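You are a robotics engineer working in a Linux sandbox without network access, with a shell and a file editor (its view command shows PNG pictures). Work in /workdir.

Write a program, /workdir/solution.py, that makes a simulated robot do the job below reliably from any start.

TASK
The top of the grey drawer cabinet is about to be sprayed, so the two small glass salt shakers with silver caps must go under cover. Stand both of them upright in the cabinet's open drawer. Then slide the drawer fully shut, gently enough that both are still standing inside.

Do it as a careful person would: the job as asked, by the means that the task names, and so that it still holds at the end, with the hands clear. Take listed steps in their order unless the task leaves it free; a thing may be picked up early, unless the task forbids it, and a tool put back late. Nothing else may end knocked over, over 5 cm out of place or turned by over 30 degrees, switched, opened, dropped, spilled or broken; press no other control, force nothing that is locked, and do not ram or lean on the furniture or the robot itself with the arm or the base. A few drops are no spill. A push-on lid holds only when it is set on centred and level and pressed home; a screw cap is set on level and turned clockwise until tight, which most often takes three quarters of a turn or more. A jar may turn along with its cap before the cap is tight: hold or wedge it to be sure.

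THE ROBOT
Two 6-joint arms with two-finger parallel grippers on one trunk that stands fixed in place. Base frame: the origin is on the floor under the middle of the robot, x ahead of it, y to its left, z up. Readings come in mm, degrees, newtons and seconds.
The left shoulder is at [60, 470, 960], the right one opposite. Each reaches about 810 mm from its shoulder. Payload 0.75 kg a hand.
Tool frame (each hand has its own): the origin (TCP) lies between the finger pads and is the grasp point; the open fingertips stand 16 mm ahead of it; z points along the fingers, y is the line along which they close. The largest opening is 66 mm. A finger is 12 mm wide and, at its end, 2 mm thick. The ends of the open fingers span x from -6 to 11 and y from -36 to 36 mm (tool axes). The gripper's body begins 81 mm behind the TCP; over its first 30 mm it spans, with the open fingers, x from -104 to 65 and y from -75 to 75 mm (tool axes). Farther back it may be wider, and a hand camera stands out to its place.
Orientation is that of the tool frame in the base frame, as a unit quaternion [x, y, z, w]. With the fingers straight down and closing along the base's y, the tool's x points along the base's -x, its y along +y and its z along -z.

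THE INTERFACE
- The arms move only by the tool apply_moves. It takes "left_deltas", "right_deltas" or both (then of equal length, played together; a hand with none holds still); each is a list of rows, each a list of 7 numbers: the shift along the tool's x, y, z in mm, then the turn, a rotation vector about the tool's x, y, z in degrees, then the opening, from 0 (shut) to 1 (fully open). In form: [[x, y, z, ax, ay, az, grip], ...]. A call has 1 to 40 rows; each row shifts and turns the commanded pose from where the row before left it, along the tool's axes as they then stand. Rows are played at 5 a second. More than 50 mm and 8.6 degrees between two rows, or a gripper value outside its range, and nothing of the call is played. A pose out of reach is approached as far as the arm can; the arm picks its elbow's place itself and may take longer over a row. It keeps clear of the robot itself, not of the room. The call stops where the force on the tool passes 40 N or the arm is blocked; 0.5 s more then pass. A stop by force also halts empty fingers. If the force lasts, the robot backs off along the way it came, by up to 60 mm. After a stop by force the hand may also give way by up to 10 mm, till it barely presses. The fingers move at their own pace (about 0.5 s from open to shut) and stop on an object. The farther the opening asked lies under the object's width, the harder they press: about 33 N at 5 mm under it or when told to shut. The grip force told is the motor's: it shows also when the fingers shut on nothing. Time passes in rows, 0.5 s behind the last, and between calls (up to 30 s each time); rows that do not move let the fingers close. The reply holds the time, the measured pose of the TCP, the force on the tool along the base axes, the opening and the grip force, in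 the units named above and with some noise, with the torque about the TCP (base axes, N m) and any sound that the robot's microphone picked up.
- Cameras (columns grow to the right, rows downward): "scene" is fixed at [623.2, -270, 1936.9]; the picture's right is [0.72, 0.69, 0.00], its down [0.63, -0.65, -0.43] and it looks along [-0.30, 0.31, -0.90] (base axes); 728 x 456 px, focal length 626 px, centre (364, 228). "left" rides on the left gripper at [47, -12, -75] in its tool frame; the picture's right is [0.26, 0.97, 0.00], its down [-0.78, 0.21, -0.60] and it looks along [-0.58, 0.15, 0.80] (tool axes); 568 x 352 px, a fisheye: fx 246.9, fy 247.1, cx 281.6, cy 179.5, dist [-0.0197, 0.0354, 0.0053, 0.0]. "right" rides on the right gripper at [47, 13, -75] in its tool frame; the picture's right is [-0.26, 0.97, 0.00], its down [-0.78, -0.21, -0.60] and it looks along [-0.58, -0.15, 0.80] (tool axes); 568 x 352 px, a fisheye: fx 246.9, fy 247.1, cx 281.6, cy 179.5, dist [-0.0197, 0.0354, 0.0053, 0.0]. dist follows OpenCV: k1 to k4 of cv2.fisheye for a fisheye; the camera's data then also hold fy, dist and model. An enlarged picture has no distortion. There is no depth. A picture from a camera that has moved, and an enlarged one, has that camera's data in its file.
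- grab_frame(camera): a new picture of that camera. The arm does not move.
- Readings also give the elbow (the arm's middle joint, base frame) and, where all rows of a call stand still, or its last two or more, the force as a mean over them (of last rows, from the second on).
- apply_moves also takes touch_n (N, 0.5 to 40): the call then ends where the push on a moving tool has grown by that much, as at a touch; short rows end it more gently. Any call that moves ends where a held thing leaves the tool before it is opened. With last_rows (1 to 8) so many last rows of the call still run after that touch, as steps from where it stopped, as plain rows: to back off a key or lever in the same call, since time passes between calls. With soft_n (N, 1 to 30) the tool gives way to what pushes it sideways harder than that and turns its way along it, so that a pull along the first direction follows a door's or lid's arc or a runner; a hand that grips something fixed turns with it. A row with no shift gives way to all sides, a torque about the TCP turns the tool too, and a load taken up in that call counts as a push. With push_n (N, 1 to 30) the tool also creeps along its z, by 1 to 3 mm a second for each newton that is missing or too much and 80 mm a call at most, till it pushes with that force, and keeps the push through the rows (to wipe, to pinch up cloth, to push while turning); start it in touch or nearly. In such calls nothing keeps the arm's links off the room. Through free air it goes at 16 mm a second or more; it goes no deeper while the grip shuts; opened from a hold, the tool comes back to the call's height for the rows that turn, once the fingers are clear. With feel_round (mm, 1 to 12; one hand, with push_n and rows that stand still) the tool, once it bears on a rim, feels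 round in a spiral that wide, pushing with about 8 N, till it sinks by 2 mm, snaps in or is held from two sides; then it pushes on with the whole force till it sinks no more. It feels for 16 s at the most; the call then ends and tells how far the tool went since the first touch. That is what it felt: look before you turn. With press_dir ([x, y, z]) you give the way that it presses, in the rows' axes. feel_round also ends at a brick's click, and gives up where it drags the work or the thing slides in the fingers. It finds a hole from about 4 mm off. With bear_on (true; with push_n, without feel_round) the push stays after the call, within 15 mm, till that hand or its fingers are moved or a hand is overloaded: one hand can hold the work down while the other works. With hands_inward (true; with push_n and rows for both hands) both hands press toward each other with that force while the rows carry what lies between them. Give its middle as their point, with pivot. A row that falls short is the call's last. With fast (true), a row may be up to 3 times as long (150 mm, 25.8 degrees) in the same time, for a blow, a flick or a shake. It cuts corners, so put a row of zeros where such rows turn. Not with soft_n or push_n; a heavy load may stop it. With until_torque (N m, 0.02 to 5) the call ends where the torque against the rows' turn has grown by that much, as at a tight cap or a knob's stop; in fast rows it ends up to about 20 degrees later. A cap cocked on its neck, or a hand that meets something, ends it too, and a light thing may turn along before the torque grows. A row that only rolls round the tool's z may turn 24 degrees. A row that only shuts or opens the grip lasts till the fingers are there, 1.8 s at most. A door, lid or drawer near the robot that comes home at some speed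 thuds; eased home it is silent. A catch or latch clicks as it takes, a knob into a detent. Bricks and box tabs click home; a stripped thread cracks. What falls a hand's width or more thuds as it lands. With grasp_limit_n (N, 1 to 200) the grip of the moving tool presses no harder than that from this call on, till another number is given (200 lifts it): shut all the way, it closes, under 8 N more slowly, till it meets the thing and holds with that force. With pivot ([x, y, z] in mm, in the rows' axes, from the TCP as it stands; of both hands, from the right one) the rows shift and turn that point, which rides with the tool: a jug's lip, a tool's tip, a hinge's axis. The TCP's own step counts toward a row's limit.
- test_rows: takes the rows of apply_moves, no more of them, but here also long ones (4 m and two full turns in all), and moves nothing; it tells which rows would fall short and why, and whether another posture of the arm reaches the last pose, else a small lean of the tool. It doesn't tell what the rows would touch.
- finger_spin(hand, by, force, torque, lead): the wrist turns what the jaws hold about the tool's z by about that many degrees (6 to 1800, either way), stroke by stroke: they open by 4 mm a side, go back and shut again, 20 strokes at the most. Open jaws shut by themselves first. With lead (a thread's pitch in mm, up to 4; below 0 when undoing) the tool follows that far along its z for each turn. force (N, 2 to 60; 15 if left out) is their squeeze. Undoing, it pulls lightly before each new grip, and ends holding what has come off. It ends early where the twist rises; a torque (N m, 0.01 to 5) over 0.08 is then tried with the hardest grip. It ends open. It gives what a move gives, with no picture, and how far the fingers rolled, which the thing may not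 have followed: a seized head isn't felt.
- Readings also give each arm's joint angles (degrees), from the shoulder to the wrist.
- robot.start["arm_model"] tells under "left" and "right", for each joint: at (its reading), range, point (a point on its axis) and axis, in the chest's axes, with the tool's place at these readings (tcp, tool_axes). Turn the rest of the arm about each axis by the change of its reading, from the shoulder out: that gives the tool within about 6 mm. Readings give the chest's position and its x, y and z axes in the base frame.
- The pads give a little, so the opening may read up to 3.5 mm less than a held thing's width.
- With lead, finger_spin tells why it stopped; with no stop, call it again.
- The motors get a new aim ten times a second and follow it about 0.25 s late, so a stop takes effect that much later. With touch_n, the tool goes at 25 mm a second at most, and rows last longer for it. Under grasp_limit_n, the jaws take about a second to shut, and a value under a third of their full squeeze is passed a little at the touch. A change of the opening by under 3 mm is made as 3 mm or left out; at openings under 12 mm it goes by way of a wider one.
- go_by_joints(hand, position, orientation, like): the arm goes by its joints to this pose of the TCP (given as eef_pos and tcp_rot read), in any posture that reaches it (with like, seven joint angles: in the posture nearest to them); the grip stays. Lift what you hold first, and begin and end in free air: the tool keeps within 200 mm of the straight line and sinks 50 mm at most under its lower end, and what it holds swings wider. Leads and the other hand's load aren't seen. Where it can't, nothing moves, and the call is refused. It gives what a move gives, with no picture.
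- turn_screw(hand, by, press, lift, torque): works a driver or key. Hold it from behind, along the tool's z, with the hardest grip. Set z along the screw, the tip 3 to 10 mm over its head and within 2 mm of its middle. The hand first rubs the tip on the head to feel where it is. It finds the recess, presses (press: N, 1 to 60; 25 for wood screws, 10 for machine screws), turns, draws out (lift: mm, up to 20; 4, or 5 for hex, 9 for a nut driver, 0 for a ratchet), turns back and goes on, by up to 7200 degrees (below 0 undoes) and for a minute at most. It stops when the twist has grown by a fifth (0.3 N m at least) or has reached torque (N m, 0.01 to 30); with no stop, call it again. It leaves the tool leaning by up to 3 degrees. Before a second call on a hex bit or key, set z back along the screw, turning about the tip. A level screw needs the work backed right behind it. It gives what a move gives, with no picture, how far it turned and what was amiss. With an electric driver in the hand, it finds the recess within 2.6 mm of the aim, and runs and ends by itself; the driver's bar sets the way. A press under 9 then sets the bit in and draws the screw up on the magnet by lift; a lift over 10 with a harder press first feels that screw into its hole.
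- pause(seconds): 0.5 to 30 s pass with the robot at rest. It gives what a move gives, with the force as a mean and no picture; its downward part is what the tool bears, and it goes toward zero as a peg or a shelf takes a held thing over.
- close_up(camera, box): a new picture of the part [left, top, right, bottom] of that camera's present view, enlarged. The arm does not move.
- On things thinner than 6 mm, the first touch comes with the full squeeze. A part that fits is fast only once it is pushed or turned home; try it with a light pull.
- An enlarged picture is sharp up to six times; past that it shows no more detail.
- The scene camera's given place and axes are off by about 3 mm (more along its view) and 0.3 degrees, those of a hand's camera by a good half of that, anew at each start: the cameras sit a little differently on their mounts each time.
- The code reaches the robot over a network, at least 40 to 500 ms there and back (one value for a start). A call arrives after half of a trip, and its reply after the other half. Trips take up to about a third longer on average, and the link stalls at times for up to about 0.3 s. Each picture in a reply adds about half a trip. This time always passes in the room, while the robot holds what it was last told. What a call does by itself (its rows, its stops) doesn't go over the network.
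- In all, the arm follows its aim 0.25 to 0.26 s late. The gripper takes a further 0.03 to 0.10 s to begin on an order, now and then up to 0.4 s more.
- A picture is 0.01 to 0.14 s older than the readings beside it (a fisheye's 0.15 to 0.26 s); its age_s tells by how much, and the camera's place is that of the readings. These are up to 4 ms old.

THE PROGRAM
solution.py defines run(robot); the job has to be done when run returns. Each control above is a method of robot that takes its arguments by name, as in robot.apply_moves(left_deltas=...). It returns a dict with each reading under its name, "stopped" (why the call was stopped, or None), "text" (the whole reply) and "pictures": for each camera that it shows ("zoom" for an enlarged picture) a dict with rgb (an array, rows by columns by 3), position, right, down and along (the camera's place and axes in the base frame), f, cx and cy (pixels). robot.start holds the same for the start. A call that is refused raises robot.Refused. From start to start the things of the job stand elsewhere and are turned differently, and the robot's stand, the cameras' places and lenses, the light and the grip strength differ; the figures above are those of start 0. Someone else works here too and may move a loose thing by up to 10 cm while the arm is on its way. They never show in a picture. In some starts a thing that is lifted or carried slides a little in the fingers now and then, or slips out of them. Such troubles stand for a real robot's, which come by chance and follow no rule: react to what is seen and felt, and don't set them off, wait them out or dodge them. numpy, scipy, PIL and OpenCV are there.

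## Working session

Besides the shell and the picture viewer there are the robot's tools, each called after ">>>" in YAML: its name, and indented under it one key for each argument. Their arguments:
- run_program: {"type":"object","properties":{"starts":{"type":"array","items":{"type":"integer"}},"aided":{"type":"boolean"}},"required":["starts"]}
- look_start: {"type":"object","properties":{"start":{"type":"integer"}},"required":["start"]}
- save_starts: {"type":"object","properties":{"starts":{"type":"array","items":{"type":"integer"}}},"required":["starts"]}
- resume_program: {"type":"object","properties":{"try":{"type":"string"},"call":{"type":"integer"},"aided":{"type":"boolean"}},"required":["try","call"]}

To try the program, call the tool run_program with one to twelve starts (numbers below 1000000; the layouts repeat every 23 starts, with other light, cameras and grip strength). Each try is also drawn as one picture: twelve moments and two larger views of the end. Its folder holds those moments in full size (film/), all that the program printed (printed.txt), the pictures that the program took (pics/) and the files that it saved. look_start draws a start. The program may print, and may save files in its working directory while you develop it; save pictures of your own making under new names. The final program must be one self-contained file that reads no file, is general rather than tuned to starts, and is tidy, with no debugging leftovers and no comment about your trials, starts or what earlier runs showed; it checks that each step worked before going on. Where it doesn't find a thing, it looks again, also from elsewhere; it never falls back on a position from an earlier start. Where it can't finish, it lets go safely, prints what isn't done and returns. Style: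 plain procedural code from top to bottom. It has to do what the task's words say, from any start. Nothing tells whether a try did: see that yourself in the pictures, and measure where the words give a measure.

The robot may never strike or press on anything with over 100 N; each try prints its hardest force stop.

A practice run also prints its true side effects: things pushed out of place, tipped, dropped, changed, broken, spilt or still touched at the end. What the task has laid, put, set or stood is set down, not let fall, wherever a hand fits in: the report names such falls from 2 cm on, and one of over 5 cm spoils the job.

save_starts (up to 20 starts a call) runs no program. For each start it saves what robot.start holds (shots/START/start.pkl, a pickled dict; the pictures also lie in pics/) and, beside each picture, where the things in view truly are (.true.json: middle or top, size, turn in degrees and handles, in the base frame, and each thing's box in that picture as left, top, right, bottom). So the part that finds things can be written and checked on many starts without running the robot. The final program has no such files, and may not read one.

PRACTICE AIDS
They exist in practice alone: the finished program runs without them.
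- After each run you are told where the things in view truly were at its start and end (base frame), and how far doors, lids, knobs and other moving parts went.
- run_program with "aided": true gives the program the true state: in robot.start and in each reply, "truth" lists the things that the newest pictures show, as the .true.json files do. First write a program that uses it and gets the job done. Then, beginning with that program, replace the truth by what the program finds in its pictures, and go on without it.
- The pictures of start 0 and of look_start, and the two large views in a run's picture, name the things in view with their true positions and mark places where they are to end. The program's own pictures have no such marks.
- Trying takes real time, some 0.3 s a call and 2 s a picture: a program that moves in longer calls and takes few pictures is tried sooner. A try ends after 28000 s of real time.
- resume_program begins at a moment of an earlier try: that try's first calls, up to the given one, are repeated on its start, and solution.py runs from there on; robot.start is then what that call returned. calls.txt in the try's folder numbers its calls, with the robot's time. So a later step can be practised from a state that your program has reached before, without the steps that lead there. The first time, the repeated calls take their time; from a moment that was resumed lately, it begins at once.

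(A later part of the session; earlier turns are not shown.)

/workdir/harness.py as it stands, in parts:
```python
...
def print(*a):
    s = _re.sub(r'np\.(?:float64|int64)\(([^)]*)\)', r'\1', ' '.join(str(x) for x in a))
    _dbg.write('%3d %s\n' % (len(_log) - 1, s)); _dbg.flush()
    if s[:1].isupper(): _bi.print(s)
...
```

```bash
cd /workdir && cat src/2_vision.py
```

```text
# Pictures

def project(pic, points):
    q = (points - pic["position"]) @ np.array([pic["right"], pic["down"], pic["along"]]).T
    if pic.get("model") == "fisheye":
        r = np.hypot(q[..., 0], q[..., 1]) + 1e-9
        t = np.arctan2(r, q[..., 2])
        scale = t * np.polyval([*pic["dist"][::-1], 1], t * t) / r
    else:
        scale = 1 / np.maximum(q[..., 2], 1)
    return q[..., :2] * scale[..., None] * [pic["f"], pic.get("fy", pic["f"])] + [pic["cx"], pic["cy"]]


def across(pic, points, tangents):
    return unit(project(pic, points + tangents) - project(pic, points))[..., ::-1] * [1, -1]


def sample(image, uv):
    return cv2.remap(image, np.ascontiguousarray(uv, np.float32), None, cv2.INTER_LINEAR, borderValue=(np.nan,) * 4)


def carried(pic, p0, axes0, p1, axes1):
    """The picture with its camera carried along from one tool pose to another."""
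    spin = axes1 @ axes0.T
    return {**pic, "position": p1 + spin @ (pic["position"] - p0), **{k: spin @ pic[k] for k in ("right", "down", "along")}}


def box_round(pic, points):
    uv, size = project(pic, points), np.array(pic["rgb"].shape[1::-1])
    low = np.clip(uv.min(0), 0, size - 40)
    return [int(v) for v in (*low, *np.clip(uv.max(0), low + 40, size))]


def scene_close_up(robot, points):
    return robot.close_up(camera="scene", box=box_round(robot.start["pictures"]["scene"], points))["pictures"]["zoom"]


def hand_close_up(robot, arm, points):
    pic = robot.close_up(camera=arm["hand"], box=box_round(arm["eye"], (points - arm["p"]) @ arm["axes"]))["pictures"]["zoom"]
    return carried(pic, *pose_for(arm["hand"], arm["q"]), arm["p"], arm["axes"])


def search(score, mean, spread, blurs, count):
    """Cross-entropy search for the parameters with the best score, from coarse to fine."""
    rng = np.random.default_rng(0)
    cov = np.diag(np.square(spread))
    for i, blur in enumerate(blurs):
        trials = rng.multivariate_normal(mean, cov, max(int(count * 0.72**i), 300))
        trials[0] = mean
        scores = score(trials, blur)
        elite = trials[np.argsort(-scores)[:max(len(trials) // 40, 18)]]
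        mean, cov = elite.mean(0), 1.5 * np.cov(elite.T) + np.diag(np.square(spread)) * 1e-4
    return scores.max(), mean


# Seeing the cabinet; its pose is x, y, yaw and how far the drawer is out

def cabinet_marks():
    """Rows of: point, direction to the brighter or bluer side, kind, weight, whether it slides with the drawer."""
    lines = [((0, -330, TOP_Z), (0, 330, TOP_Z), (1, 0, 0), STEP_UP, 14, 1, 0),
             ((PLATE_FACE, -96, PLATE_Z), (PLATE_FACE, 96, PLATE_Z), (1, 0, 0), BLUE_EDGE, 10, 1, 1),
             ((16.5, -96, PLATE_Z), (16.5, 96, PLATE_Z), (-1, 0, 0), BLUE_EDGE, 10, 0.5, 1),
             ((-33, -52, HANDLE_Z), (-33, 52, HANDLE_Z), (1, 0, 0), THIN_BAR, 13, 0.5, 1)]
    for s in (-1, 1):
        lines += [((5, s * 104.3, PLATE_Z), (14, s * 104.3, PLATE_Z), (0, -s, 0), BLUE_EDGE, 3, 1, 1),
                  ((32, s * 92.7, RIM_Z), (182, s * 92.7, RIM_Z), (0, 1, 0), THIN_BAR, 8, 1, 1),
                  ((-19, s * 67, HANDLE_Z), (-7, s * 67, HANDLE_Z), (0, 1, 0), THIN_BAR, 4, 0.5, 1),
                  ((12, s * TOP_HALF_WIDTH, TOP_Z), (212, s * TOP_HALF_WIDTH, TOP_Z), (0, -s, 0), STEP_UP, 25, 1, 0),
                  ((-33, s * 167, HANDLE_Z), (-33, s * 271, HANDLE_Z), (1, 0, 0), THIN_BAR, 13, 0.5, 0)]
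    return np.array([[*p, *side, kind, weight, slides] for p0, p1, side, kind, step, weight, slides in lines
                     for p in np.linspace(p0, p1, int(np.linalg.norm(np.subtract(p1, p0)) / step) + 1)])


MARKS = cabinet_marks()


def mark_places(cabs):
    local = MARKS[:, :3] - cabs[:, 3, None, None] * MARKS[:, 8:] * [1, 0, 0]
    return local @ turn(2, -cabs[:, 2]) + (cabs[:, :3] * [1, 1, 0])[:, None], MARKS[:, 3:6] @ turn(2, -cabs[0, 2])


def cabinet_score(pic, points, sides, blur, weights=MARKS[:, 7]):
    rgb = np.log(pic["rgb"].astype(np.float32) + 12)
    grey, blue = [np.where(pic.get("hidden", False), np.nan, cv2.GaussianBlur(layer, (0, 0), blur))
                  for layer in (rgb.mean(2), 3 * (rgb[..., 2] - rgb[..., 0]))]
    uv = project(pic, points)
    step = across(pic, points[0], np.cross(sides, UP))
    step *= np.sign(((project(pic, points[0] + sides) - uv[0]) * step).sum(1, keepdims=True)) * (1 + 1.3 * blur)
    total = 0
    for kind, layer, scale in ((STEP_UP, grey, 0.4), (THIN_BAR, grey, 0.15), (BLUE_EDGE, blue, 0.4)):
        m = MARKS[:, 6] == kind
        high, low = sample(layer, uv[:, m] + step[m]), sample(layer, uv[:, m] - step[m])
        if kind == THIN_BAR:
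            high, low = sample(layer, uv[:, m]), np.maximum(high, low)
        d = np.maximum(np.nan_to_num(high - low), -0.05)
        total = total + d / (np.abs(d) + scale) @ weights[m]
    return total / weights.sum()


def fit_cabinet(pic):
    """Sweep the space in front of the robot for the cabinet and refine the best few guesses."""
    def score(cabs, blur):
        return cabinet_score(pic, *mark_places(cabs), blur)

    places, guesses, fits, tried = lattice((250, 750), (-550, 550), (0, 0), 13), [], [], []
    for yaw in range(-90, 91, 3):
        cabs = np.column_stack([places + yaw * UP, np.full(len(places), 200)])
        scores = score(cabs, 3.5)
        guesses += [(scores[i], cabs[i]) for i in np.argsort(-scores)[:10]]
    for _, cab in sorted(guesses, key=lambda guess: -guess[0]):
        if len(tried) < 14 and all(np.linalg.norm(cab - other) > 30 for other in tried):
            tried.append(cab)
            fits.append(search(score, cab, [10, 10, 3, 12], (2.5, 2, 1.5, 1, 1, 0.8, 0.8, 0.8), 1200))
    return max(fits, key=lambda fit: fit[0])


def measure_drawer(robot, cab):
    """Bring the cabinet's pose up to date if the drawer has been nudged."""
    cabs = cab + np.outer([0, *range(-80, 40)], [0, 0, 0, 1])
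    scores = cabinet_score(robot.grab_frame(camera="scene")["pictures"]["scene"], *mark_places(cabs), 0.8)
    print("  drawer", cabs[scores.argmax(), 3].round(), scores[0].round(2), scores.max().round(2))  # dbg
    if scores.max() > scores[0] + 0.04:
        cab[3] = cabs[scores.argmax(), 3]


def looks_shut(robot, cab):
    """Whether the drawer's handle is in line with the handles beside it."""
    pic = scene_close_up(robot, to_base(cab, lattice((-60, 30), (-290, 290), (800, TOP_Z), 999)))
    cabs = np.array([[*cab[:3], out] for out in np.arange(-2.5, 2.6, 0.5)])
    handle = (MARKS[:, 0] < -30) * MARKS[:, 8]
    print("shut", cabinet_score(pic, *mark_places(cabs), pic["f"] / 780, handle).round(2))  # dbg
    return cabinet_score(pic, *mark_places(cabs), pic["f"] / 780, handle).max() > 0.3


def add_view(robot, arm, cab):
    """Keep a picture of the cabinet from the hand, with the fingers and the lens's rim masked."""
    pic = robot.grab_frame(camera=arm["hand"])["pictures"][arm["hand"]]
    rows, columns = np.indices(pic["rgb"].shape[:2])
    hidden = (np.hypot(columns - pic["cx"], rows - pic["cy"]) > 275).astype(np.uint8)
    for side in (-1, 1):
        cv2.fillConvexPoly(hidden, cv2.convexHull(project(arm["eye"], finger(side, arm["width"])).astype(np.int32)), 1)
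    arm["views"].append(({**pic, "hidden": cv2.dilate(hidden, np.ones((9, 9))) > 0}, arm["q"], *mark_places(cab[None])))


def fit_errors(arm, spread, blurs):
    """Find the arm's errors at which all its pictures agree with the cabinet."""
    def score(errors, blur):
        total = -0.002 * np.square(errors / ERROR_SPREAD).sum(1)
        for pic, q, points, sides in arm["views"]:
            p, axes = pose_for(arm["hand"], q)
            true_p, true_axes = true_pose(arm, q, errors)
            total += cabinet_score(pic, (points - true_p[:, None]) @ true_axes @ axes.T + p, sides, blur)
        return total / len(arm["views"])

    best, arm["errors"] = search(score, arm["errors"], spread, [*blurs, *[0.8] * 8], 3000)
    arm["p"], arm["axes"] = true_pose(arm, arm["q"], arm["errors"])
    return best


# Seeing a shaker; its pose is the middle of the cap and the axis from foot to cap

def shaker_outline():
    """Rows of: height, radius, angle from the side that faces the camera, whether it runs lengthwise, weight."""
    rows = [[SHAKER_HEIGHT, 7.85, a, 0, 1] for a in range(0, 360, 30)]
    rows += [[64.3, 15.6, a, 0, 0.8] for a in range(0, 360, 18)]
    rows += [[53.3, 15.6, a, 0, 1] for a in range(-80, 81, 16)]
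    rows += [[0, 19.2, a, 0, 0.5] for a in range(-84, 85, 14)]
    rows += [[z, 20.85 - z / 9, a, 1, 0.5] for z in range(10, 47, 6) for a in (-86, 86)]
    rows += [[z, 15.6, a, 1, 0.5] for z in (56, 61) for a in (-86, 86)]
    return np.array(rows, float)


OUTLINE = shaker_outline()


def edge_field(pic):
    """Sharp edges as doubled-angle vectors, whatever their contrast; soft reflections drop out."""
    rgb = np.log(pic["rgb"].astype(np.float32) + 20)
    grey = rgb.mean(2, keepdims=True)
    layers = np.dstack([grey, 0.7 * cv2.GaussianBlur(rgb - grey, (0, 0), 0.8)])
    sharp = cv2.GaussianBlur(layers, (0, 0), 1.0) - cv2.GaussianBlur(layers, (0, 0), 4.0)
    gx, gy = cv2.Sobel(sharp, -1, 1, 0), cv2.Sobel(sharp, -1, 0, 1)
    energy = (gx * gx + gy * gy).sum(2)
    grain = max(np.median(energy[grey[..., 0] <= max(np.log(262), grey.min())]), 1e-4)
    scale = 0.5 * energy + cv2.GaussianBlur(energy, (0, 0), 3) + 4 * grain
    return np.dstack([(gx * gx - gy * gy).sum(2), 2 * (gx * gy).sum(2)]) / scale[..., None]


def outline_points(pic, caps, axes):
    height, radius, angle, lengthwise, _ = OUTLINE.T[:, :, None]
    side = unit(np.cross(axes, pic["position"] - caps))[:, None]
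    axes = np.broadcast_to(axes, caps.shape)[:, None]
    front = np.cross(side, axes)
    c, s = np.cos(np.radians(angle)), np.sin(np.radians(angle))
    points = caps[:, None] + (height - CAP_HEIGHT) * axes + radius * (c * front + s * side)
    return points, np.where(lengthwise, axes, c * side - s * front)


def shaker_score(pic, field, caps, axes):
    points, tangents = outline_points(pic, caps, axes)
    nx, ny = np.moveaxis(across(pic, points, tangents), -1, 0)
    edges = np.nan_to_num(sample(field, project(pic, points)))
    return (edges[..., 0] * (nx * nx - ny * ny) + edges[..., 1] * 2 * nx * ny) @ OUTLINE[:, 4] / OUTLINE[:, 4].sum()


def fit_shaker(pic, field, cap, axis, spread, blur):
    """Refine a shaker's pose; the spread is across the view, along the view and in degrees of lean."""
    ray = unit(cap - pic["position"])
    side = unit(np.cross(axis, ray))
    shifts, leans = np.array([side, np.cross(ray, side), ray]), np.radians([side, np.cross(axis, side)])

    def score(x, blur):
        return shaker_score(pic, cv2.GaussianBlur(field, (0, 0), blur), cap + x[:, :3] @ shifts, unit(axis + x[:, 3:] @ leans))

    best, x = search(score, np.zeros(5), np.take(spread, [0, 0, 1, 2, 2]), np.geomspace(blur, 0.9, 9), 1500)
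    return best, cap + x[:3] @ shifts, unit(axis + x[3:] @ leans)


def distinct(fits):
    kept = []
    for fit in sorted(fits, key=lambda fit: -fit[0]):
        if all(np.linalg.norm(fit[1] - other[1]) > 28 for other in kept):
            kept.append(fit)
    return kept


def sweep_shakers(pic, caps, axis, spread, tries):
    """The distinct fits, each as (score, cap, axis) and best first, that start from these places for the cap."""
    field, uv = edge_field(pic), project(pic, caps)
    caps = caps[((uv > 0) & (uv < pic["rgb"].shape[1::-1])).all(1)]
    if not len(caps):
        return []
    blur = max(1.0, 1.1 * pic["f"] / np.median(np.linalg.norm(caps - pic["position"], axis=1)))
    soft = cv2.GaussianBlur(field, (0, 0), blur)
    scores = np.concatenate([shaker_score(pic, soft, caps[i:i + 4000], axis) for i in range(0, len(caps), 4000)])
    fits = []
    for _ in range(tries):
        cap = caps[np.argmax(scores)]
        fits.append(fit_shaker(pic, field, cap, axis, spread, blur))
        scores[np.linalg.norm(caps - cap, axis=1) < 12] = -1
    return distinct(fits)
```

```bash
cd /workdir && cat src/3_plan.py
```

```text
# Planning

def finger(side, opening):
    return np.array([[x, side * (opening / 2 + y), 16 - depth] for depth in range(0, 81, 8) for t in [min(1, depth / 64)]
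                     for x in (-4 - 25 * t, 8 + 21 * t) for y in (0, 2 + 21 * t)])


def hand_outline(hand, opening):
    """Points on the fingers, the rail, the hand camera and the housing, in the tool's frame."""
    y = -12 if hand == "left" else 13
    return np.vstack([finger(-1, opening), finger(1, opening), lattice((-18, 22), (-77, 77), (-79, -79), 20),
                      lattice((28, 28), (-35, 35), (-200, -110), 18),
                      lattice((43, 65), (y - 13, y + 13), (-92, -70), 26), lattice((-112, -60), (-25, 25), (-137, -92), 45)])


def cabinet_gap(cab, points):
    """The least distance of points, given in the cabinet's frame, from its body and from the drawer's walls."""
    a = -cab[3]
    boxes = [((0, -TOP_HALF_WIDTH, 0), (TOP_DEPTH, TOP_HALF_WIDTH, TOP_Z)), ((a + 2, -104, 0), (a + 17, 104, PLATE_Z)),
             ((a + 17, -95, 0), (a + 27, 95, RIM_Z)), ((a + 17, 88, 0), (0, 95, RIM_Z)), ((a + 17, -95, 0), (0, -88, RIM_Z))]
    outside = [np.maximum(low - points, points - high) for low, high in np.array(boxes)]
    return np.min([(np.linalg.norm(np.maximum(d, 0), axis=-1) + np.minimum(d.max(-1), 0)).min(-1) for d in outside], 0)


def shaker_gap(points, feet):
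    gap = np.full(points.shape[:-2], 99.0)
    for foot in feet:
        side = np.maximum(np.linalg.norm((points - foot)[..., :2], axis=-1) - 18, 0)
        gap = np.minimum(gap, np.hypot(side, np.maximum(points[..., 2] - foot[2] - SHAKER_HEIGHT, 0)).min(-1))
    return gap


def before_grasp(grasp, heading, tilt, back):
    """A pose on the way to a grasp. A flat hand comes in steeper, so that the wrist stays bent."""
    axes = tool_axes(heading, tilt - max(tilt - 50, 0) * back / 100)
    return grasp - back * axes[:, 2], axes


def best_pick(hand, foot, others, tilt):
    """The room that the hand has at a standing shaker, and the heading that gives it. The arm comes nearly straight."""
    grasp, choices = foot + GRIP_HEIGHT * UP, []
    for off in (0, -12, 12, -24, 24):
        heading = bearing(foot - SHOULDER[hand]) + off
        poses = [before_grasp(grasp, heading, tilt, back) for back in (0, 30, 100)]
        points = np.vstack([hand_outline(hand, OPEN) @ axes.T + p for p, axes in poses])
        reach = min(ease(hand, *pose) for pose in poses)
        choices.append((min(reach, shaker_gap(points, others), 22) - 0.12 * abs(off), heading))
    return max(choices)


def best_place(hand, cab, spots, others, tilt):
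    """The most room that hand and shaker can have at one of the spots in the drawer, with that spot and the heading."""
    feet, outline, best = to_base(cab, spots), hand_outline(hand, RELEASE), (-99, None, 0)
    free = np.min([-20 - spots[:, 0], spots[:, 0] + cab[3] - 47, 68 - np.abs(spots[:, 1])], 0)
    for other in others:
        free = np.minimum(free, np.linalg.norm((feet - other)[:, :2], axis=1) - 40)
    for off in range(-90, 91, 10):
        points = outline @ tool_axes(off, tilt).T + GRIP_HEIGHT * UP + spots[:, None]
        reach = np.min([ease(hand, feet + z * UP, tool_axes(cab[2] + off, tilt)) for z in (GRIP_HEIGHT, 225)], 0)
        gap = np.min([free, cabinet_gap(cab, points), shaker_gap(points, [to_cabinet(cab, o) for o in others])], 0)
        room = np.minimum(np.minimum(gap, reach), 22) + 0.02 * np.minimum(reach, 35) + 0.03 * gap
        if room.max() > best[0]:
            best = (room.max(), feet[room.argmax()], cab[2] + off)
    return best


def drawer_spots(cab):
    return lattice((60 - cab[3], -42), (-45, 45), (FLOOR_Z, FLOOR_Z), 10)


def best_job(cab, foot, others, spots):
    """The hand and tilt with the most room at both ends. Room to spare goes into a deeper grip."""
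    jobs = [{"room": -99}]
    for hand in SHOULDER:
        for tilt in range(15, 66, 5):
            pick_room, heading = best_pick(hand, foot, others, tilt)
            if pick_room < max(2, max(job["room"] for job in jobs) - 3):
                continue
            place_room, goal, goal_heading = best_place(hand, cab, spots, others, tilt)
            room = min(pick_room, place_room)
            jobs.append({"room": room + 0.1 * (pick_room + place_room) - 0.03 * tilt, "hand": hand, "foot": foot,
                         "others": others, "tilt": tilt, "heading": heading, "goal": goal, "goal_heading": goal_heading,
                         "grip": GRIP_HEIGHT - np.clip(room - 9, 0, 7)})
            jobs[-1]["dbg"] = (round(pick_room), round(place_room))  # dbg
    return max(jobs, key=lambda job: job["room"])


def plan(cab, standing, stored):
    """The next move. The first of two shakers goes into a far corner, chosen so that both have room."""
    spots = drawer_spots(cab)
    if len(standing) == 1:
        return best_job(cab, standing[0], stored, spots)
    choices = []
    for first, second in (standing, standing[::-1]):
        for side in (-1, 1):
            job = best_job(cab, first, [second], spots[(spots[:, 0] > -65) & (side * spots[:, 1] > 25)])
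            later = best_job(cab, second, [job["goal"]], spots)["room"] if job["room"] > 0 else -99
            choices.append((min(job["room"], later) + 0.2 * (job["room"] + later), job))
    return max(choices, key=lambda choice: choice[0])[1]
```

```bash
cd /workdir && cat src/4_job.py; cat harness.py
```

```text
# Looking round

def nearest_arm(arms, cab):
    return min(arms.values(), key=lambda arm: np.linalg.norm(SHOULDER[arm["hand"]] - to_base(cab, (-100, 0, TOP_Z))))


def view_pose(arm, cab, off, tilt):
    """A pose from which the hand's camera sees the drawer and the top."""
    middle = to_base(cab, (-65, 0, 1015))
    heading = 0.5 * (bearing(middle - SHOULDER[arm["hand"]]) + cab[2]) + off
    poses = [(middle - back * turn(2, heading)[:, 0], tool_axes(heading, tilt)) for back in range(150, 260, 20)]
    return max(poses, key=lambda pose: min(ease(arm["hand"], *pose), 12))


def calibrate(robot, arm, cab):
    """Learn, once, how far the hand is from where the motors say. False if its camera doesn't see the cabinet."""
    if arm["views"]:
        return True
    for off, tilt in ((-35, 25), (0, 12), (35, 25)):
        p, axes = view_pose(arm, cab, off, tilt)
        if ease(arm["hand"], p, axes) > 3 and (move if arm["views"] else reach_out)(robot, arm, p, axes):
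            add_view(robot, arm, cab)
    score = fit_errors(arm, ERROR_SPREAD, (4, 3, 2.5, 2, 1.5, 1.2, 1, 1)) if arm["views"] else 0
    print("calibrated", arm["hand"], len(arm["views"]), round(score, 2), arm["errors"].round(1))  # dbg
    if score < 0.14:
        arm["views"], arm["errors"] = [], np.zeros(9)
    park(robot, arm)
    return bool(arm["views"])


def find_cabinet(robot, arms):
    """The cabinet's pose, found by the scene camera and confirmed by a hand's."""
    for outward in (0, 35, 70):
        for arm in arms.values():
            park(robot, arm, outward)
        score, cab = fit_cabinet(robot.grab_frame(camera="scene")["pictures"]["scene"])
        print("cabinet", round(score, 2), cab.round(1))  # dbg
        if score > 0.28 and calibrate(robot, nearest_arm(arms, cab), cab):
            return cab
    return None


def scene_sees(robot, cab, a_range, b_range, z):
    """Score and foot of each shaker that the scene camera sees standing in a part of the top or of the drawer."""
    box = lattice(np.add(a_range, (-20, 20)), np.add(b_range, (-20, 20)), (z, z + SHAKER_HEIGHT), 999)
    caps = lattice(a_range, b_range, (z + CAP_HEIGHT,) * 2, 2)
    fits = sweep_shakers(scene_close_up(robot, to_base(cab, box)), to_base(cab, caps), UP, (1.5, 0.1, 0.1), 4)
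    print("  scene", [(round(f[0], 2), to_cabinet(cab, f[1])[:2].round().tolist()) for f in fits[:3]])  # dbg
    return [(score, cap * [1, 1, 0] + z * UP) for score, cap, _ in fits if score > 0.33]


def hand_sees(robot, arm, place, radius, least):
    """Score and foot of each shaker that the hand's camera sees standing within a radius of a place."""
    wide = (-radius - 25, radius + 25)
    pic = hand_close_up(robot, arm, place + lattice(wide, wide, (0, SHAKER_HEIGHT + 10), 40))
    caps = lattice((-radius, radius), (-radius, radius), (CAP_HEIGHT, CAP_HEIGHT), 2)
    fits = sweep_shakers(pic, place + caps[np.linalg.norm(caps[:, :2], axis=1) <= radius], UP, (1.5, 4, 1), 3)
    print("  hand", radius, [(round(f[0], 2), (f[1] - CAP_HEIGHT * UP - place).round(1).tolist()) for f in fits[:3]])  # dbg
    return [(score, cap - CAP_HEIGHT * UP) for score, cap, _ in fits if score > least and abs(cap[2] - CAP_HEIGHT - place[2]) < 18]


def search_by_hand(robot, arm, cab):
    """Look over the top and into the drawer from above the drawer, with a closer look at whatever may be a shaker."""
    places = [(a, b, TOP_Z) for a in (60, 180) for b in range(-240, 241, 120)] + [(-120, 0, FLOOR_Z), (-60, 0, FLOOR_Z)]
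    fits = []
    if reach_out(robot, arm, *view_pose(arm, cab, 0, 12)):
        for place in to_base(cab, places):
            for _, guess in hand_sees(robot, arm, place, 85, 0.22):
                fits += [(score, foot * [1, 1, 0] + place[2] * UP) for score, foot in hand_sees(robot, arm, guess, 12, 0.33)]
    park(robot, arm)
    return fits


def survey(robot, arms, cab):
    """The feet of the shakers that stand on the top, and of those that stand in the drawer."""
    measure_drawer(robot, cab)
    parts = [((4, TOP_DEPTH), (b - 117, b + 117), TOP_Z) for b in (-225, 0, 225)] + [((40 - cab[3], -10), (-74, 74), FLOOR_Z)]
    fits = distinct([fit for part in parts for fit in scene_sees(robot, cab, *part)])
    if len(fits) < 2:
        for arm in arms.values():
            park(robot, arm, 50)
        fits = distinct(fits + [fit for part in parts for fit in scene_sees(robot, cab, *part)])
    if len(fits) < 2:
        fits = distinct(fits + search_by_hand(robot, nearest_arm(arms, cab), cab))
    feet = [foot for _, foot in fits[:2]]
    return [foot for foot in feet if foot[2] > RIM_Z], [foot for foot in feet if foot[2] < RIM_Z]


def still_there(robot, arm, cab, foot):
    a, b, z = to_cabinet(cab, foot)
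    seen = scene_sees(robot, cab, (a - 40, a + 40), (b - 40, b + 40), z) or hand_sees(robot, arm, foot, 20, 0.3)
    print("  there", any(np.linalg.norm(other - foot) < 20 for _, other in seen))  # dbg
    return any(np.linalg.norm(other - foot) < 20 for _, other in seen)


# Holding a shaker; the hold is the cap's x and z in the tool's frame and the hand's tilt at which it stands upright

def holding(arm):
    return arm["opening"] == 0 and 24 < arm["width"] < 42


def held_poses(arm, holds):
    x, z, tilt = holds.T
    axes = -np.column_stack([np.sin(np.radians(tilt)), 0 * x, np.cos(np.radians(tilt))])
    return arm["p"] + np.column_stack([x, 0 * x, z]) @ arm["axes"].T, axes @ arm["axes"].T


def held_foot(arm):
    caps, axes = held_poses(arm, arm["hold"][None])
    return caps[0] - CAP_HEIGHT * axes[0]


def pose_to_stand(hold, foot, heading):
    axes = tool_axes(heading, hold[2])
    return foot + CAP_HEIGHT * UP - axes @ [hold[0], 0, hold[1]], axes


def check_hold(robot, arm):
    """See how the shaker sits in the fingers, where it may have slid. False if it is gone."""
    def score(trials, blur):
        caps, axes = held_poses(arm, trials[:, :3])
        fit = shaker_score(pic, cv2.GaussianBlur(field, (0, 0), blur), caps + trials[:, 3:] * arm["axes"][:, 1], axes)
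        return fit - 0.003 * np.abs(trials[:, 2] - hold[2])

    def refine(start):
        return search(score, start, [1, 1, 1.5, 1], np.geomspace(6, 2, 7), 600)

    if not holding(arm):
        print("empty", arm["width"], arm["p"].round())  # dbg
        return False
    hold = np.append(arm["hold"], 0)
    pic = hand_close_up(robot, arm, held_foot(arm) + lattice((-24, 24), (-24, 24), (-12, 72), 99))
    field, s, c = edge_field(pic), np.sin(np.radians(hold[2])), np.cos(np.radians(hold[2]))
    trials = hold + lattice((-10, 10), (-8, 38), (-24, 24), 2) @ [[c, -s, 0, 0], [s, c, 0, 0], [0, 0, 1, 0]]
    scores, fits = score(trials, 6), []
    for _ in range(3):
        start = trials[np.argmax(scores)]
        fits.append(refine(start))
        scores[np.linalg.norm((trials - start)[:, :2], axis=1) < 5] = -1
    (same, near), (best, slid) = refine(hold), max(fits, key=lambda fit: fit[0])
    print("  hold", round(same, 2), (near - hold).round(1), round(best, 2), (slid - hold).round(1), arm["width"])  # dbg
    if best > max(same + 0.08, 0.2): print("slid", (slid - hold).round(1), arm["p"][2].round())  # dbg
    x, z, tilt, _ = slid if best > max(same + 0.08, 0.2) else (hold + near) / 2 if same > 0.18 else hold
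    arm["hold"] = np.array([x, z, tilt if abs(tilt - hold[2]) > 15 else hold[2]])
    return True


# Moving a shaker

def approach(robot, arm, cab, job, watched):
    """Bring the open fingers round the shaker by sight. False if it or a watched one is no longer where it was."""
    def pose(back):
        return before_grasp(job["foot"] + job["grip"] * UP, job["heading"], job["tilt"], back)

    set_opening(robot, arm, OPEN)
    if not reach_out(robot, arm, *pose(100)):
        return False
    for back, radius in ((100, 30), (55, 20), (25, 20), *[(0, 20)] * 4):
        if not settle(robot, arm, *pose(back), 1.5 + back / 20, 10):
            return False
        seen = [foot for score, foot in hand_sees(robot, arm, job["foot"], radius, 0.2)
                if score > 0.28 or np.linalg.norm(foot - job["foot"]) < 6]
        if not seen or (back == 55 and not all(still_there(robot, arm, cab, foot) for foot in watched)):
            return False
        job["foot"] = seen[0]
        miss = np.abs((job["foot"] + job["grip"] * UP - arm["p"]) @ arm["axes"]).max()
        if miss < 3.5:
            break
    print("  at grasp", miss.round(1))  # dbg
    return miss < 6


def rise(robot, arm, height):
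    """Lift the tool, drawing it back as far as the arm's reach needs."""
    forward = unit((arm["p"] - SHOULDER[arm["hand"]]) * [1, 1, 0])
    shifts = [height * (UP - slope * forward) for slope in (0, 0.25, 0.5)]
    move_away(robot, arm, max(shifts, key=lambda shift: min(ease(arm["hand"], arm["p"] + shift, arm["axes"]), 14)), 8)


def pick_up(robot, arm, job, slack):
    """Grip the shaker and lift it, higher if the other one is near its way. False if it slides by more than the slack."""
    x, _, z = (job["foot"] + CAP_HEIGHT * UP - arm["p"]) @ arm["axes"]
    arm["hold"] = np.array([x, z, np.degrees(np.arctan2(-arm["axes"][2, 0], -arm["axes"][2, 2]))])
    way = np.linspace(job["foot"], job["goal"], 30)[:, :2]
    crowded = any(foot[2] > RIM_Z and np.linalg.norm(way - foot[:2], axis=1).min() < 130 for foot in job["others"])
    job["lift"] = 100 if crowded else 45
    set_opening(robot, arm, 0)
    for _ in range(6):
        if not check_hold(robot, arm) or np.linalg.norm(arm["hold"][:2] - [x, z]) > slack:
            return False
        short = job["foot"][2] + job["lift"] - held_foot(arm)[2]
        if short < 8:
            return True
        rise(robot, arm, min(short, 45))
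    return False


def carry(robot, arm, foot, heading, within=3, step=10):
    return check_hold(robot, arm) and settle(robot, arm, *pose_to_stand(arm["hold"], foot, heading), within, step)


def stand_in_drawer(robot, arm, cab, job):
    """Lower the held shaker, sighting on the drawer on the way. True if it comes to rest on the drawer's floor."""
    goal, heading = job["goal"], job["goal_heading"]
    if not carry(robot, arm, goal + (TOP_Z + job["lift"] - FLOOR_Z) * UP, heading, 25, 16):
        return False
    for height in (150, 105, 40, 16):
        if not carry(robot, arm, goal + height * UP, heading):
            return False
        if height > 100:
            add_view(robot, arm, cab)
            fit_errors(arm, ERROR_SPREAD / 5, (2, 1.5, 1.2, 1))
    if not move(robot, arm, *pose_to_stand(arm["hold"], goal + 9 * UP, heading), 3):
        return False
    touched = feel_along(robot, arm, -UP, 32, 1.3)
    print("  stood at", to_cabinet(cab, held_foot(arm)).round(1), touched)  # dbg
    return touched and check_hold(robot, arm) and abs(held_foot(arm)[2] - FLOOR_Z) < 14


def put_back(robot, arm, job):
    """Return the held shaker to where it stood. True if it comes to rest."""
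    if np.linalg.norm((held_foot(arm) - job["foot"])[:2]) > 65:
        move_away(robot, arm, max(TOP_Z + job["lift"] - held_foot(arm)[2], 0) * UP, 10)
        carry(robot, arm, job["foot"] + job["lift"] * UP, job["heading"], 10, 16)
    if held_foot(arm)[2] > job["foot"][2] + 20:
        carry(robot, arm, job["foot"] + 20 * UP, job["heading"], 5)
    return not holding(arm) or feel_along(robot, arm, -UP, 60, 1.3)


def withdraw(robot, arm):
    """Let go and park the arm: straight up out of the drawer, or backward off the top."""
    set_opening(robot, arm, max(arm["opening"], RELEASE))
    if arm["p"][2] < TOP_Z + 30:
        move_away(robot, arm, 40 * UP, 6)
        move_away(robot, arm, (985 - arm["p"][2]) * UP, 20)
    move_away(robot, arm, max(1040 - arm["p"][2], 0) * (0.3 * UP - arm["axes"][:, 2]), 12)
    park(robot, arm)


def stow_both(robot, arms, cab):
    """Look, move one shaker and look again, until both are seen standing in the drawer."""
    earlier = []
    for attempt in range(10):
        standing, stored = survey(robot, arms, cab)
        if not standing:
            return len(stored) == 2
        job = plan(cab, standing, stored)
        if job["room"] < 2:
            return False
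        print("job", job["hand"], job["tilt"], job["dbg"], to_cabinet(cab, job["foot"])[:2].round(), to_cabinet(cab, job["goal"])[:2].round(), round(job["goal_heading"] - cab[2]))  # dbg
        arm = arms[job["hand"]]
        watched = [foot for foot in job["others"] if all(np.linalg.norm(foot - seen) > 10 for seen in earlier)]
        earlier = job["others"]
        if calibrate(robot, arm, cab) and approach(robot, arm, cab, job, watched):
            stood = pick_up(robot, arm, job, 12 if attempt < 5 else 40) and stand_in_drawer(robot, arm, cab, job)
            if not stood and holding(arm) and not put_back(robot, arm, job):
                return False
        withdraw(robot, arm)
    return len(survey(robot, arms, cab)[1]) == 2


# Shutting the drawer

def shut_drawer(robot, arm, cab):
    """Push the drawer's front with the fingertips, above the handle, and ease it home."""
    def tip_at(a, z):
        return to_base(cab, (a, 0, z)) - 16 * axes[:, 2]

    face, inward = PLATE_FACE - cab[3], turn(2, cab[2])[:, 0]
    way = to_base(cab, [(face - 30, 0, 960), (face - 30, 0, PUSH_Z), (0, 0, PUSH_Z), (-80, 0, 960)])
    choices = [(min(ease(arm["hand"], way, tool_axes(cab[2] + off, tilt)).min(), 22) - 0.1 * abs(off) - 0.2 * abs(tilt - 40), off, tilt)
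               for off in (0, -10, 10, -20, 20) for tilt in (35, 40, 45, 50)]
    _, off, tilt = max(choices)
    print("push", arm["hand"], max(choices))  # dbg
    axes = tool_axes(cab[2] + off, tilt)
    set_opening(robot, arm, 14)
    home = (reach_out(robot, arm, tip_at(face - 20, 950), axes)
            and settle(robot, arm, tip_at(face - 20, PLATE_Z), axes, 3, 12)
            and settle(robot, arm, tip_at(face - 12, PUSH_Z), axes, 3, 6)
            and all(move(robot, arm, tip_at(a, PUSH_Z), axes, step) for a, step in ((face + 10, 3), (-40, 8), (-22, 4)))
            and creep(robot, arm, 14 * inward, 1)
            and feel_along(robot, arm, inward, 35, 0.5))
    print("  tip", to_cabinet(cab, arm["p"] + 16 * axes[:, 2]).round(1))  # dbg
    move_away(robot, arm, 32 * UP - 40 * inward, 8)
    move_away(robot, arm, 105 * UP - 55 * inward, 20)
    park(robot, arm)
    return home and looks_shut(robot, cab)


def run(robot):
    arms = {hand: new_arm(robot, hand) for hand in SHOULDER}
    cab = find_cabinet(robot, arms)
    if cab is None:
        print("Not done: the cabinet was not found, so nothing was moved.")
    elif not stow_both(robot, arms, cab):
        print("Not done: the two shakers are not both standing in the drawer, so it was left open.")
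    elif not any(shut_drawer(robot, nearest_arm(arms, cab), cab) for _ in range(3)):
        print("Not done: both shakers stand in the drawer, but it is not seen to be fully shut.")
    else:
        print("Done: both shakers stand in the drawer and it is shut.")


# ---- development harness (not part of the final program) ----
import pickle as _pk, time as _tm, builtins as _bi, re as _re, sys as _sys
_run = run
_dbg = open('dbg.txt', 'w'); _log = []
np.set_printoptions(suppress=True, linewidth=200)
def print(*a):
    s = _re.sub(r'np\.(?:float64|int64)\(([^)]*)\)', r'\1', ' '.join(str(x) for x in a))
    _dbg.write('%3d %s\n' % (len(_log) - 1, s)); _dbg.flush()
    if s[:1].isupper(): _bi.print(s)
class _Rec:
    def __init__(s, robot):
        s._r = robot; s.start = robot.start; s.Refused = robot.Refused; _log.append(('start', {}, robot.start, '', None))
    def __getattr__(s, name):
        f = getattr(s._r, name)
        def g(**kw):
            r = f(**kw)
            fr = _sys._getframe(1); names = []; st = {}
            while fr and fr.f_code.co_name != 'run':
                names.append(fr.f_code.co_name)
                for k in ('hold', 'cab'):
                    if k in fr.f_locals: st.setdefault(k, fr.f_locals[k])
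                if isinstance(fr.f_locals.get('arm'), dict): st.setdefault('arm', {k: v for k, v in fr.f_locals['arm'].items() if k not in ('views', 'eye')})
                fr = fr.f_back
            _log.append((name, kw, r, '/'.join(names[::-1]), st))
            if r.get('stopped'): print('STOP', len(_log) - 1, '/'.join(names[::-1]), r['stopped'])
            for w in _re.findall(r'[^.\n]*(?:leant|thud|fell short|falls short|click)[^.\n]*', r.get('text', '')): print('NOTE', len(_log) - 1, w[:150])
            return r
        return g
def run(robot):
    try:
        _run(_Rec(robot))
    finally:
        _pk.dump(_log, open('log.pkl', 'wb'))
```

```bash
cd /workdir && cat runs/014_start4/dbg.txt | head -80; cat t21.py; cat an.py; grep -h "  hand" runs/01[234]_start*/dbg.txt | wc -l
```

```text
  3 cabinet 0.4 [470.9 -99.9   0.1 201.5]
  9 calibrated right 3 0.27 [-0.1 -0.1  0.  -0.3  0.9 -2.5 -0.4  1.2 -0.3]
 11   drawer 202.0 0.4 0.4
 12   scene [(0.23, [184.0, -112.0]), (0.22, [62.0, -106.0]), (0.18, [143.0, -156.0])]
 13   scene [(0.69, [60.0, -89.0]), (0.64, [201.0, -84.0]), (0.24, [184.0, -113.0])]
 14   scene [(0.21, [133.0, 169.0]), (0.17, [19.0, 279.0])]
 15   scene [(0.15, [-24.0, -73.0]), (0.13, [-25.0, 50.0]), (0.11, [-144.0, -70.0])]
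 15 job right 45 (15, 22) [201. -84.] [-52. -35.] -30
 19   hand 30 [(0.42, [4.6, 2.8, -0.8]), (0.14, [13.3, -23.3, 6.2])]
 21   hand 20 [(0.35, [-0.7, -0.5, 1.2]), (0.2, [22.0, -17.6, -0.6])]
 22   scene [(0.63, [60.0, -89.0]), (0.13, [97.0, -98.0]), (0.12, [21.0, -127.0])]
 22   there True
 24   hand 20 [(0.32, [6.6, 40.5, -3.2]), (0.3, [3.3, -1.5, -1.2])]
 31   hand 20 [(0.23, [11.0, 30.9, -3.2]), (0.14, [8.8, -10.0, 3.2])]
 35   drawer 202.0 0.4 0.4
 36   scene [(0.24, [184.0, -107.0]), (0.21, [62.0, -106.0]), (0.18, [144.0, -154.0])]
 37   scene [(0.7, [60.0, -89.0]), (0.63, [199.0, -75.0]), (0.27, [183.0, -104.0])]
 38   scene [(0.2, [133.0, 169.0]), (0.16, [18.0, 280.0])]
 39   scene [(0.15, [-24.0, -73.0]), (0.12, [-22.0, 50.0]), (0.12, [-144.0, -71.0])]
 39 job right 45 (15, 22) [199. -75.] [-52. -35.] -30
 43   hand 30 [(0.42, [4.4, 2.7, -0.3]), (0.19, [45.9, -5.0, -2.6]), (0.15, [-11.5, -34.6, 5.8])]
 45   hand 20 [(0.31, [-0.9, -1.4, 1.1])]
 47   hand 20 [(0.28, [0.7, 1.8, -0.7]), (0.24, [11.0, 40.5, -3.7])]
 49   hand 20 [(0.39, [-3.1, -3.7, 2.8])]
 54   hand 20 [(0.41, [1.3, 1.8, -0.7])]
 54   at grasp 2.6
 56   hold 0.28 [0.7 0.2 2.9 1. ] 0.28 [0.7 0.2 2.9 1. ] 31.2
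 58   hold 0.28 [-0.2 -0.2  3.1  0.8] 0.28 [-0.2 -0.2  3.1  0.7] 31.2
 60   hold 0.27 [0.3 0.1 3.3 0.8] 0.26 [ 0.5 -0.1  3.   0.8] 31.2
 62   hold 0.27 [0.2 0.5 3.1 0.8] 0.27 [0.2 0.7 3.2 0.8] 31.2
 63   hold 0.26 [-0.2  0.   3.   0.7] 0.26 [-0.2 -0.   3.   0.7] 31.2
 65   hold 0.23 [1.9 1.4 0.7 0.8] 0.23 [1.9 1.3 0.8 0.9] 30.5
 68   hold 0.26 [2.1 1.5 0.6 0.6] 0.26 [2.  1.6 0.5 0.6] 30.5
 71   hold 0.29 [ 1.  -0.4  1.1  1.4] 0.29 [ 1.  -0.4  1.1  1.4] 30.5
 73   hold 0.29 [ 3.8 -2.2  0.2  1.9] 0.28 [ 3.5 -1.6  0.7  1.8] 29.6
 76   feel [ 421.4 -135.4  825.8] 0 0.0 4
 77   feel [ 421.3 -135.5  823.8] 0 0.0 4
 78   feel [ 421.3 -135.7  821.6] 0 0.0 5
 79   feel [ 421.3 -135.9  818.9] 0 0.0 7
 80   feel [ 422.2 -135.1  819. ] 2.6 2.6 7
 81   feel [ 423.3 -135.   818.6] 4.7 5.0 9
 82   feel [ 424.1 -135.   818.1] 6.7 7.6 14
 82   stood at [-47.3 -34.  763.6] True
 83   hold 0.24 [ 1.  -0.4  3.5  1.7] 0.25 [0.3 0.4 2.7 1.2] 29.5
 89   drawer 202.0 0.41 0.41
 90   scene [(0.21, [62.0, -106.0]), (0.17, [143.0, -156.0]), (0.12, [145.0, -184.0])]
 91   scene [(0.69, [60.0, -89.0]), (0.13, [20.0, 24.0]), (0.13, [20.0, -99.0])]
 92   scene [(0.2, [133.0, 169.0]), (0.16, [18.0, 280.0])]
 93   scene [(0.55, [-53.0, -30.0]), (0.15, [-25.0, -73.0]), (0.13, [-25.0, 50.0])]
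 93 job right 20 (22, 20) [ 60. -89.] [-102.   45.] 90
 97   hand 30 [(0.59, [1.2, 2.7, -0.7])]
100   hand 20 [(0.05, [9.0, 10.0, -3.5])]
104   drawer 202.0 0.41 0.41
105   scene [(0.17, [144.0, -156.0]), (0.13, [146.0, -187.0]), (0.11, [20.0, -116.0])]
106   scene [(0.66, [87.0, 7.0]), (0.19, [84.0, -37.0])]
107   scene [(0.2, [133.0, 169.0]), (0.15, [18.0, 279.0]), (0.11, [296.0, 280.0])]
108   scene [(0.55, [-53.0, -30.0]), (0.15, [-24.0, -73.0]), (0.13, [-25.0, 49.0])]
108 job right 30 (20, 14) [87.  7.] [-62.  35.] 10
112   hand 30 [(0.52, [2.2, 3.3, -2.1])]
114   hand 20 [(0.43, [-1.1, -1.8, 2.3])]
117   hand 20 [(0.43, [1.9, 1.3, -1.3])]
120   hand 20 [(0.36, [-3.8, -1.8, 3.4])]
127   hand 20 [(0.36, [0.5, 0.3, -0.3])]
127   at grasp 1.1
129   hold 0.32 [-0.9  0.1  0.9  1.1] 0.32 [-0.9  0.2  0.9  1.1] 32.8
131   hold 0.3 [ 0.5 -2.7 -0.9  1.4] 0.3 [ 0.5 -2.7 -0.9  1.4] 32.8
132   hold 0.3 [-0.3 -1.8 -0.9  1.5] 0.3 [-0.3 -1.7 -1.1  1.6] 32.8
134   hold 0.27 [-0.2  1.5 -0.   1.5] 0.28 [-0.4  1.8 -0.2  1.4] 32.8
138   hold 0.28 [-2.6  1.4  1.9  1.4] 0.29 [-2.9  1.7  1.9  1.4] 32.8
141   hold 0.26 [1.  3.8 2.1 1.3] 0.26 [1.1 3.7 2.  1.4] 32.8
143   hold 0.3 [ 1.8 -2.6 -1.3  1.6] 0.3 [ 2.2 -3.3 -1.   1.7] 32.8
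146   feel [407.7 -65.9 817.6] 0 0.0 8
147   feel [408.4 -65.4 815.5] 0 0.0 5
148   feel [408.2 -65.6 813.8] 0 0.0 5
149   feel [408.6 -65.5 812.4] 0 0.0 9
150   feel [409.  -65.  812.2] 2.3 1.4 9
151   feel [410.3 -64.3 812.1] 4.7 3.8 12
152   feel [410.7 -64.  812. ] 7.1 6.3 16
152   stood at [-58.9  36.2 763.3] True
153   hold 0.32 [-1.4  1.5  2.2  1.6] 0.33 [-2.1  2.8  2.9  1.5] 32.8
import sys
from dev import *; from runs import *; from prog import *
ims=[]
for spec in sys.argv[1:]:
    run_,s,k=spec.split(':'); L=pickle.load(open(f'runs/{run_}_start{s}/log.pkl','rb')); l=L[int(k)]; a=l[4]['arm']
    pic=carried(l[2]['pictures']['zoom'], *pose_for(a['hand'],a['q']), a['p'], a['axes']); im=pic['rgb'].copy()
    S=[np.array(t['centre']) for t in l[2]['truth'] if t['name']=='salt shaker']; c=min(S,key=lambda s:np.linalg.norm(s-a['p']))
    fits=sweep_shakers(pic,c+[0,0,24]+lattice((-26,26),(-26,26),(0,0),2),UP,(1.5,4,1),4)
    for f,col in zip(fits,[(255,0,0),(0,255,0),(0,128,255)]):
        for u in project(pic,outline_points(pic,f[1][None],f[2])[0][0]): cv2.circle(im,tuple(int(v) for v in u),2,col,-1)
    for side in (-1,1): cv2.polylines(im,[cv2.convexHull(project(pic,finger(side,a['width'])@a['axes'].T+a['p']).astype(np.int32))],True,(255,255,0))
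    print([round(f[0],2) for f in fits]); ims.append(im)
grid(ims,3,'v/fits.png',0.8)
import sys
from dev import *; from runs import *; from prog import *
np.set_printoptions(suppress=True,linewidth=200,precision=1)
def shakers(r): return [(np.array(t['centre']),t['tilt']) for t in r.get('truth') or [] if t['name']=='salt shaker']
if __name__=='__main__':
  for i,L in logs(*sys.argv[1:]):
    o,R,S=truth(i%23); e=o+233*R[:,0]; cab=np.array([e[0],e[1],bearing(R[:,0]),200])
    D=[l.rstrip() for l in open(glob.glob(f'runs/{sys.argv[1]}_start{i}/dbg.txt')[0])]
    print('==',i)
    known=[s for s in S]
    for k,l in enumerate(L):
        st=l[4] or {}
        for d in D:
            if int(d[:3])==k and (d[4]!=' ' or 'there False' in d) and not d[4:].startswith(('cabinet','push','shut','calib','Done')): print('  ',d)
        if l[0] not in('close_up','grab_frame'): continue
        for c,t in shakers(l[2]):
            if abs(c[2]-936)<3 and 'check_hold' not in l[3] and min(np.linalg.norm(c-s) for s in known)>8:
                print('  ',k,'MOVED to',to_cabinet(cab,c)[:2],'in',l[3],'hand dist',round(min(np.linalg.norm(st['arm']['p']-s) for s in known)) if 'arm' in st else '', [to_cabinet(cab,s)[:2] for s in known]); known.append(c)
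            if t>12: print('  ',k,'TILTED',to_cabinet(cab,c),t,l[3])
        if 'check_hold' in l[3] and shakers(l[2]):
            a=st['arm']; cap,ax=held_poses(a,a['hold'][None]); mid=cap[0]-23.5*ax[0]
            c,t=min(shakers(l[2]),key=lambda s:np.linalg.norm(s[0]-mid))
            err=to_cabinet(cab,c)-to_cabinet(st['cab'],mid)
            if c[2]<850 and not any('check_hold' in m[3] for m in L[k+1:k+6]) or abs(err[2])>7 or t>6: print('  ',k,'held z %.0f err'%c[2],err,'tilt',t)
    print('   end',[(to_cabinet(cab,c),t) for c,t in shakers([l for l in L if 'survey' in l[3]][-1][2])])
350
```

```bash
cd /workdir && cat > t22.py <<'E'
import glob,re,ast,numpy as np
rows=[]
for f in sorted(glob.glob('runs/01[234]_start*/dbg.txt')):
    stage=0
    for l in open(f):
        if ' job ' in l: stage=0; tilt=l.split()[3]
        m=re.match(r'\s*(\d+)\s+hand (\d+) (.*)',l)
        if m:
            fits=ast.literal_eval(m.group(3))
            if not fits: continue
            fits=[(s,np.hypot(*d[:2]),d[2]) for s,d in fits]
            rows.append((stage,f[5:-8],m.group(1),tilt,fits)); stage+=1
for st in range(0,6):
    R=[r for r in rows if r[0]==st]
    near=[min(r[4],key=lambda f:f[1]) for r in R]
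    print(st,len(R),'dist pct',np.percentile([n[1] for n in near],[50,90,97,100]).round(1),'score pct',np.percentile([n[0] for n in near],[0,3,10,50]).round(2))
    for r,n in zip(R,near):
        other=[f for f in r[4] if f is not n]
        if n[1]>8 or n[0]<0.29 or (other and other[0][0]>n[0]-0.08): print('    ',r[1],r[2],r[3],[(f[0],round(f[1]),f[2]) for f in r[4]])
E
python t22.py
```

```text
0 67 dist pct [ 5.4 10.7 14.3 15.1] score pct [0.23 0.26 0.31 0.43]
     012_start10 34 40 [(0.31, 6, 2.2), (0.23, 62, -3.2), (0.22, 72, 1.3)]
     012_start10 57 40 [(0.31, 6, 1.4), (0.23, 62, -4.3), (0.23, 32, 12.1)]
     012_start11 18 40 [(0.26, 6, 0.6), (0.16, 98, -6.3), (0.14, 95, -3.8)]
     012_start11 34 50 [(0.24, 31, 5.8), (0.23, 6, -2.0), (0.22, 97, -7.0)]
     012_start14 18 40 [(0.24, 5, -1.6), (0.22, 106, -5.2), (0.21, 71, 2.0)]
     012_start14 69 30 [(0.3, 14, 3.7), (0.18, 53, 1.0), (0.13, 91, -6.5)]
     012_start14 86 30 [(0.32, 14, 4.0), (0.19, 49, 4.7), (0.13, 89, -4.1)]
     012_start14 104 30 [(0.33, 14, 3.7), (0.18, 47, 6.1), (0.15, 30, -9.9)]
     012_start16 18 45 [(0.43, 9, -4.5), (0.16, 71, -4.4)]
     012_start17 18 25 [(0.34, 5, -3.7), (0.3, 72, 0.6)]
     012_start17 43 25 [(0.33, 5, -3.6), (0.3, 69, 3.8)]
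     012_start19 18 30 [(0.36, 89, -0.9), (0.27, 15, -12.5), (0.19, 82, -12.3)]
     012_start19 70 15 [(0.51, 10, 3.0), (0.28, 59, -5.1), (0.21, 60, -21.5)]
     012_start20 33 25 [(0.32, 7, 0.6), (0.26, 76, 7.9), (0.15, 84, -13.2)]
     012_start22 18 25 [(0.28, 4, -3.5), (0.21, 95, -2.9), (0.15, 84, 21.9)]
     013_start23 20 40 [(0.44, 11, -3.6)]
     013_start23 71 30 [(0.5, 10, -2.0)]
     013_start24 19 45 [(0.38, 9, -2.1), (0.18, 58, -11.3)]
     013_start24 34 40 [(0.31, 11, -8.1)]
     013_start29 19 35 [(0.4, 12, -2.1)]
     013_start33 19 40 [(0.48, 10, -5.3), (0.17, 36, -6.9)]
     013_start33 66 35 [(0.38, 9, -4.4)]
     013_start33 84 35 [(0.39, 9, -5.8)]
     013_start37 19 40 [(0.48, 9, 0.9)]
     014_start24 19 45 [(0.41, 9, -2.7), (0.17, 42, -8.0)]
     014_start24 69 40 [(0.35, 10, -4.4)]
     014_start37 19 40 [(0.49, 12, 1.5)]
     014_start39 19 45 [(0.4, 9, -2.9), (0.25, 40, -11.3), (0.13, 25, 4.9)]
1 67 dist pct [ 2.6 10.5 14.7 15.3] score pct [0.02 0.15 0.36 0.46]
     012_start10 58 40 [(0.45, 10, -2.8)]
     012_start14 19 40 [(0.41, 8, -4.3)]
     012_start14 70 30 [(0.39, 14, 4.8)]
     012_start14 87 30 [(0.36, 14, 4.6)]
     012_start14 105 30 [(0.37, 15, 5.2)]
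     012_start16 19 45 [(0.48, 11, -5.7)]
     012_start19 71 15 [(0.63, 10, 4.2)]
     013_start24 22 45 [(0.15, 15, 0.7)]
     013_start28 70 15 [(0.05, 56, -42.4), (0.02, 15, 3.2)]
     014_start4 100 20 [(0.05, 13, -3.5)]
2 59 dist pct [ 1.3  8.5 39.3 57.5] score pct [0.05 0.15 0.23 0.38]
     012_start10 22 35 [(0.21, 64, -2.5), (0.21, 52, -2.4)]
     012_start11 21 40 [(0.22, 75, -0.4), (0.18, 57, -0.4)]
     012_start11 37 50 [(0.26, 35, -1.5), (0.24, 84, -0.9), (0.22, 81, -1.0)]
     012_start12 21 25 [(0.25, 1, -1.5), (0.24, 75, -6.7), (0.13, 92, -5.4)]
     012_start14 21 40 [(0.28, 0, -0.5), (0.25, 91, 0.5), (0.21, 66, -6.9)]
     012_start14 72 30 [(0.23, 0, -0.6), (0.23, 114, -5.2), (0.18, 74, -0.7)]
     012_start14 90 30 [(0.22, 2, 0.5), (0.21, 77, 7.4), (0.16, 45, -1.4)]
     012_start14 107 30 [(0.23, 1, -0.2), (0.22, 77, 6.5), (0.16, 48, -4.0)]
     012_start18 21 25 [(0.3, 1, -1.7), (0.22, 54, -3.3), (0.22, 64, 10.3)]
     012_start20 21 25 [(0.23, 24, -7.4), (0.17, 76, 1.4), (0.17, 76, 3.6)]
     012_start20 37 25 [(0.27, 2, -3.3), (0.22, 79, -5.4), (0.15, 67, 4.6)]
     012_start22 21 25 [(0.23, 2, -3.1), (0.22, 97, -1.2), (0.13, 79, -0.4)]
     013_start27 86 20 [(0.08, 36, 6.4), (0.05, 16, 9.1)]
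     014_start26 23 45 [(0.08, 32, 2.3), (0.07, 21, 4.0)]
     014_start4 24 45 [(0.32, 41, -3.2), (0.3, 4, -1.2)]
     014_start4 47 45 [(0.28, 2, -0.7), (0.24, 42, -3.7)]
3 57 dist pct [ 1.4  4.5 14.2 19.4] score pct [0.11 0.14 0.33 0.41]
     012_start10 23 35 [(0.13, 16, 2.0)]
     012_start11 22 40 [(0.11, 12, 4.6)]
     012_start20 22 25 [(0.21, 19, -4.9)]
     013_start37 109 30 [(0.34, 2, 1.9), (0.29, 51, -6.5)]
     014_start4 31 45 [(0.23, 33, -3.2), (0.14, 13, 3.2)]
4 31 dist pct [0.9 2.2 3.6 6.6] score pct [0.26 0.28 0.35 0.44]
     012_start14 75 30 [(0.26, 0, 0.8)]
     012_start14 93 30 [(0.28, 1, -0.1)]
5 22 dist pct [0.8 1.6 2.2 3.1] score pct [0.28 0.29 0.32 0.4 ]
     012_start14 113 30 [(0.28, 2, -0.2)]
```

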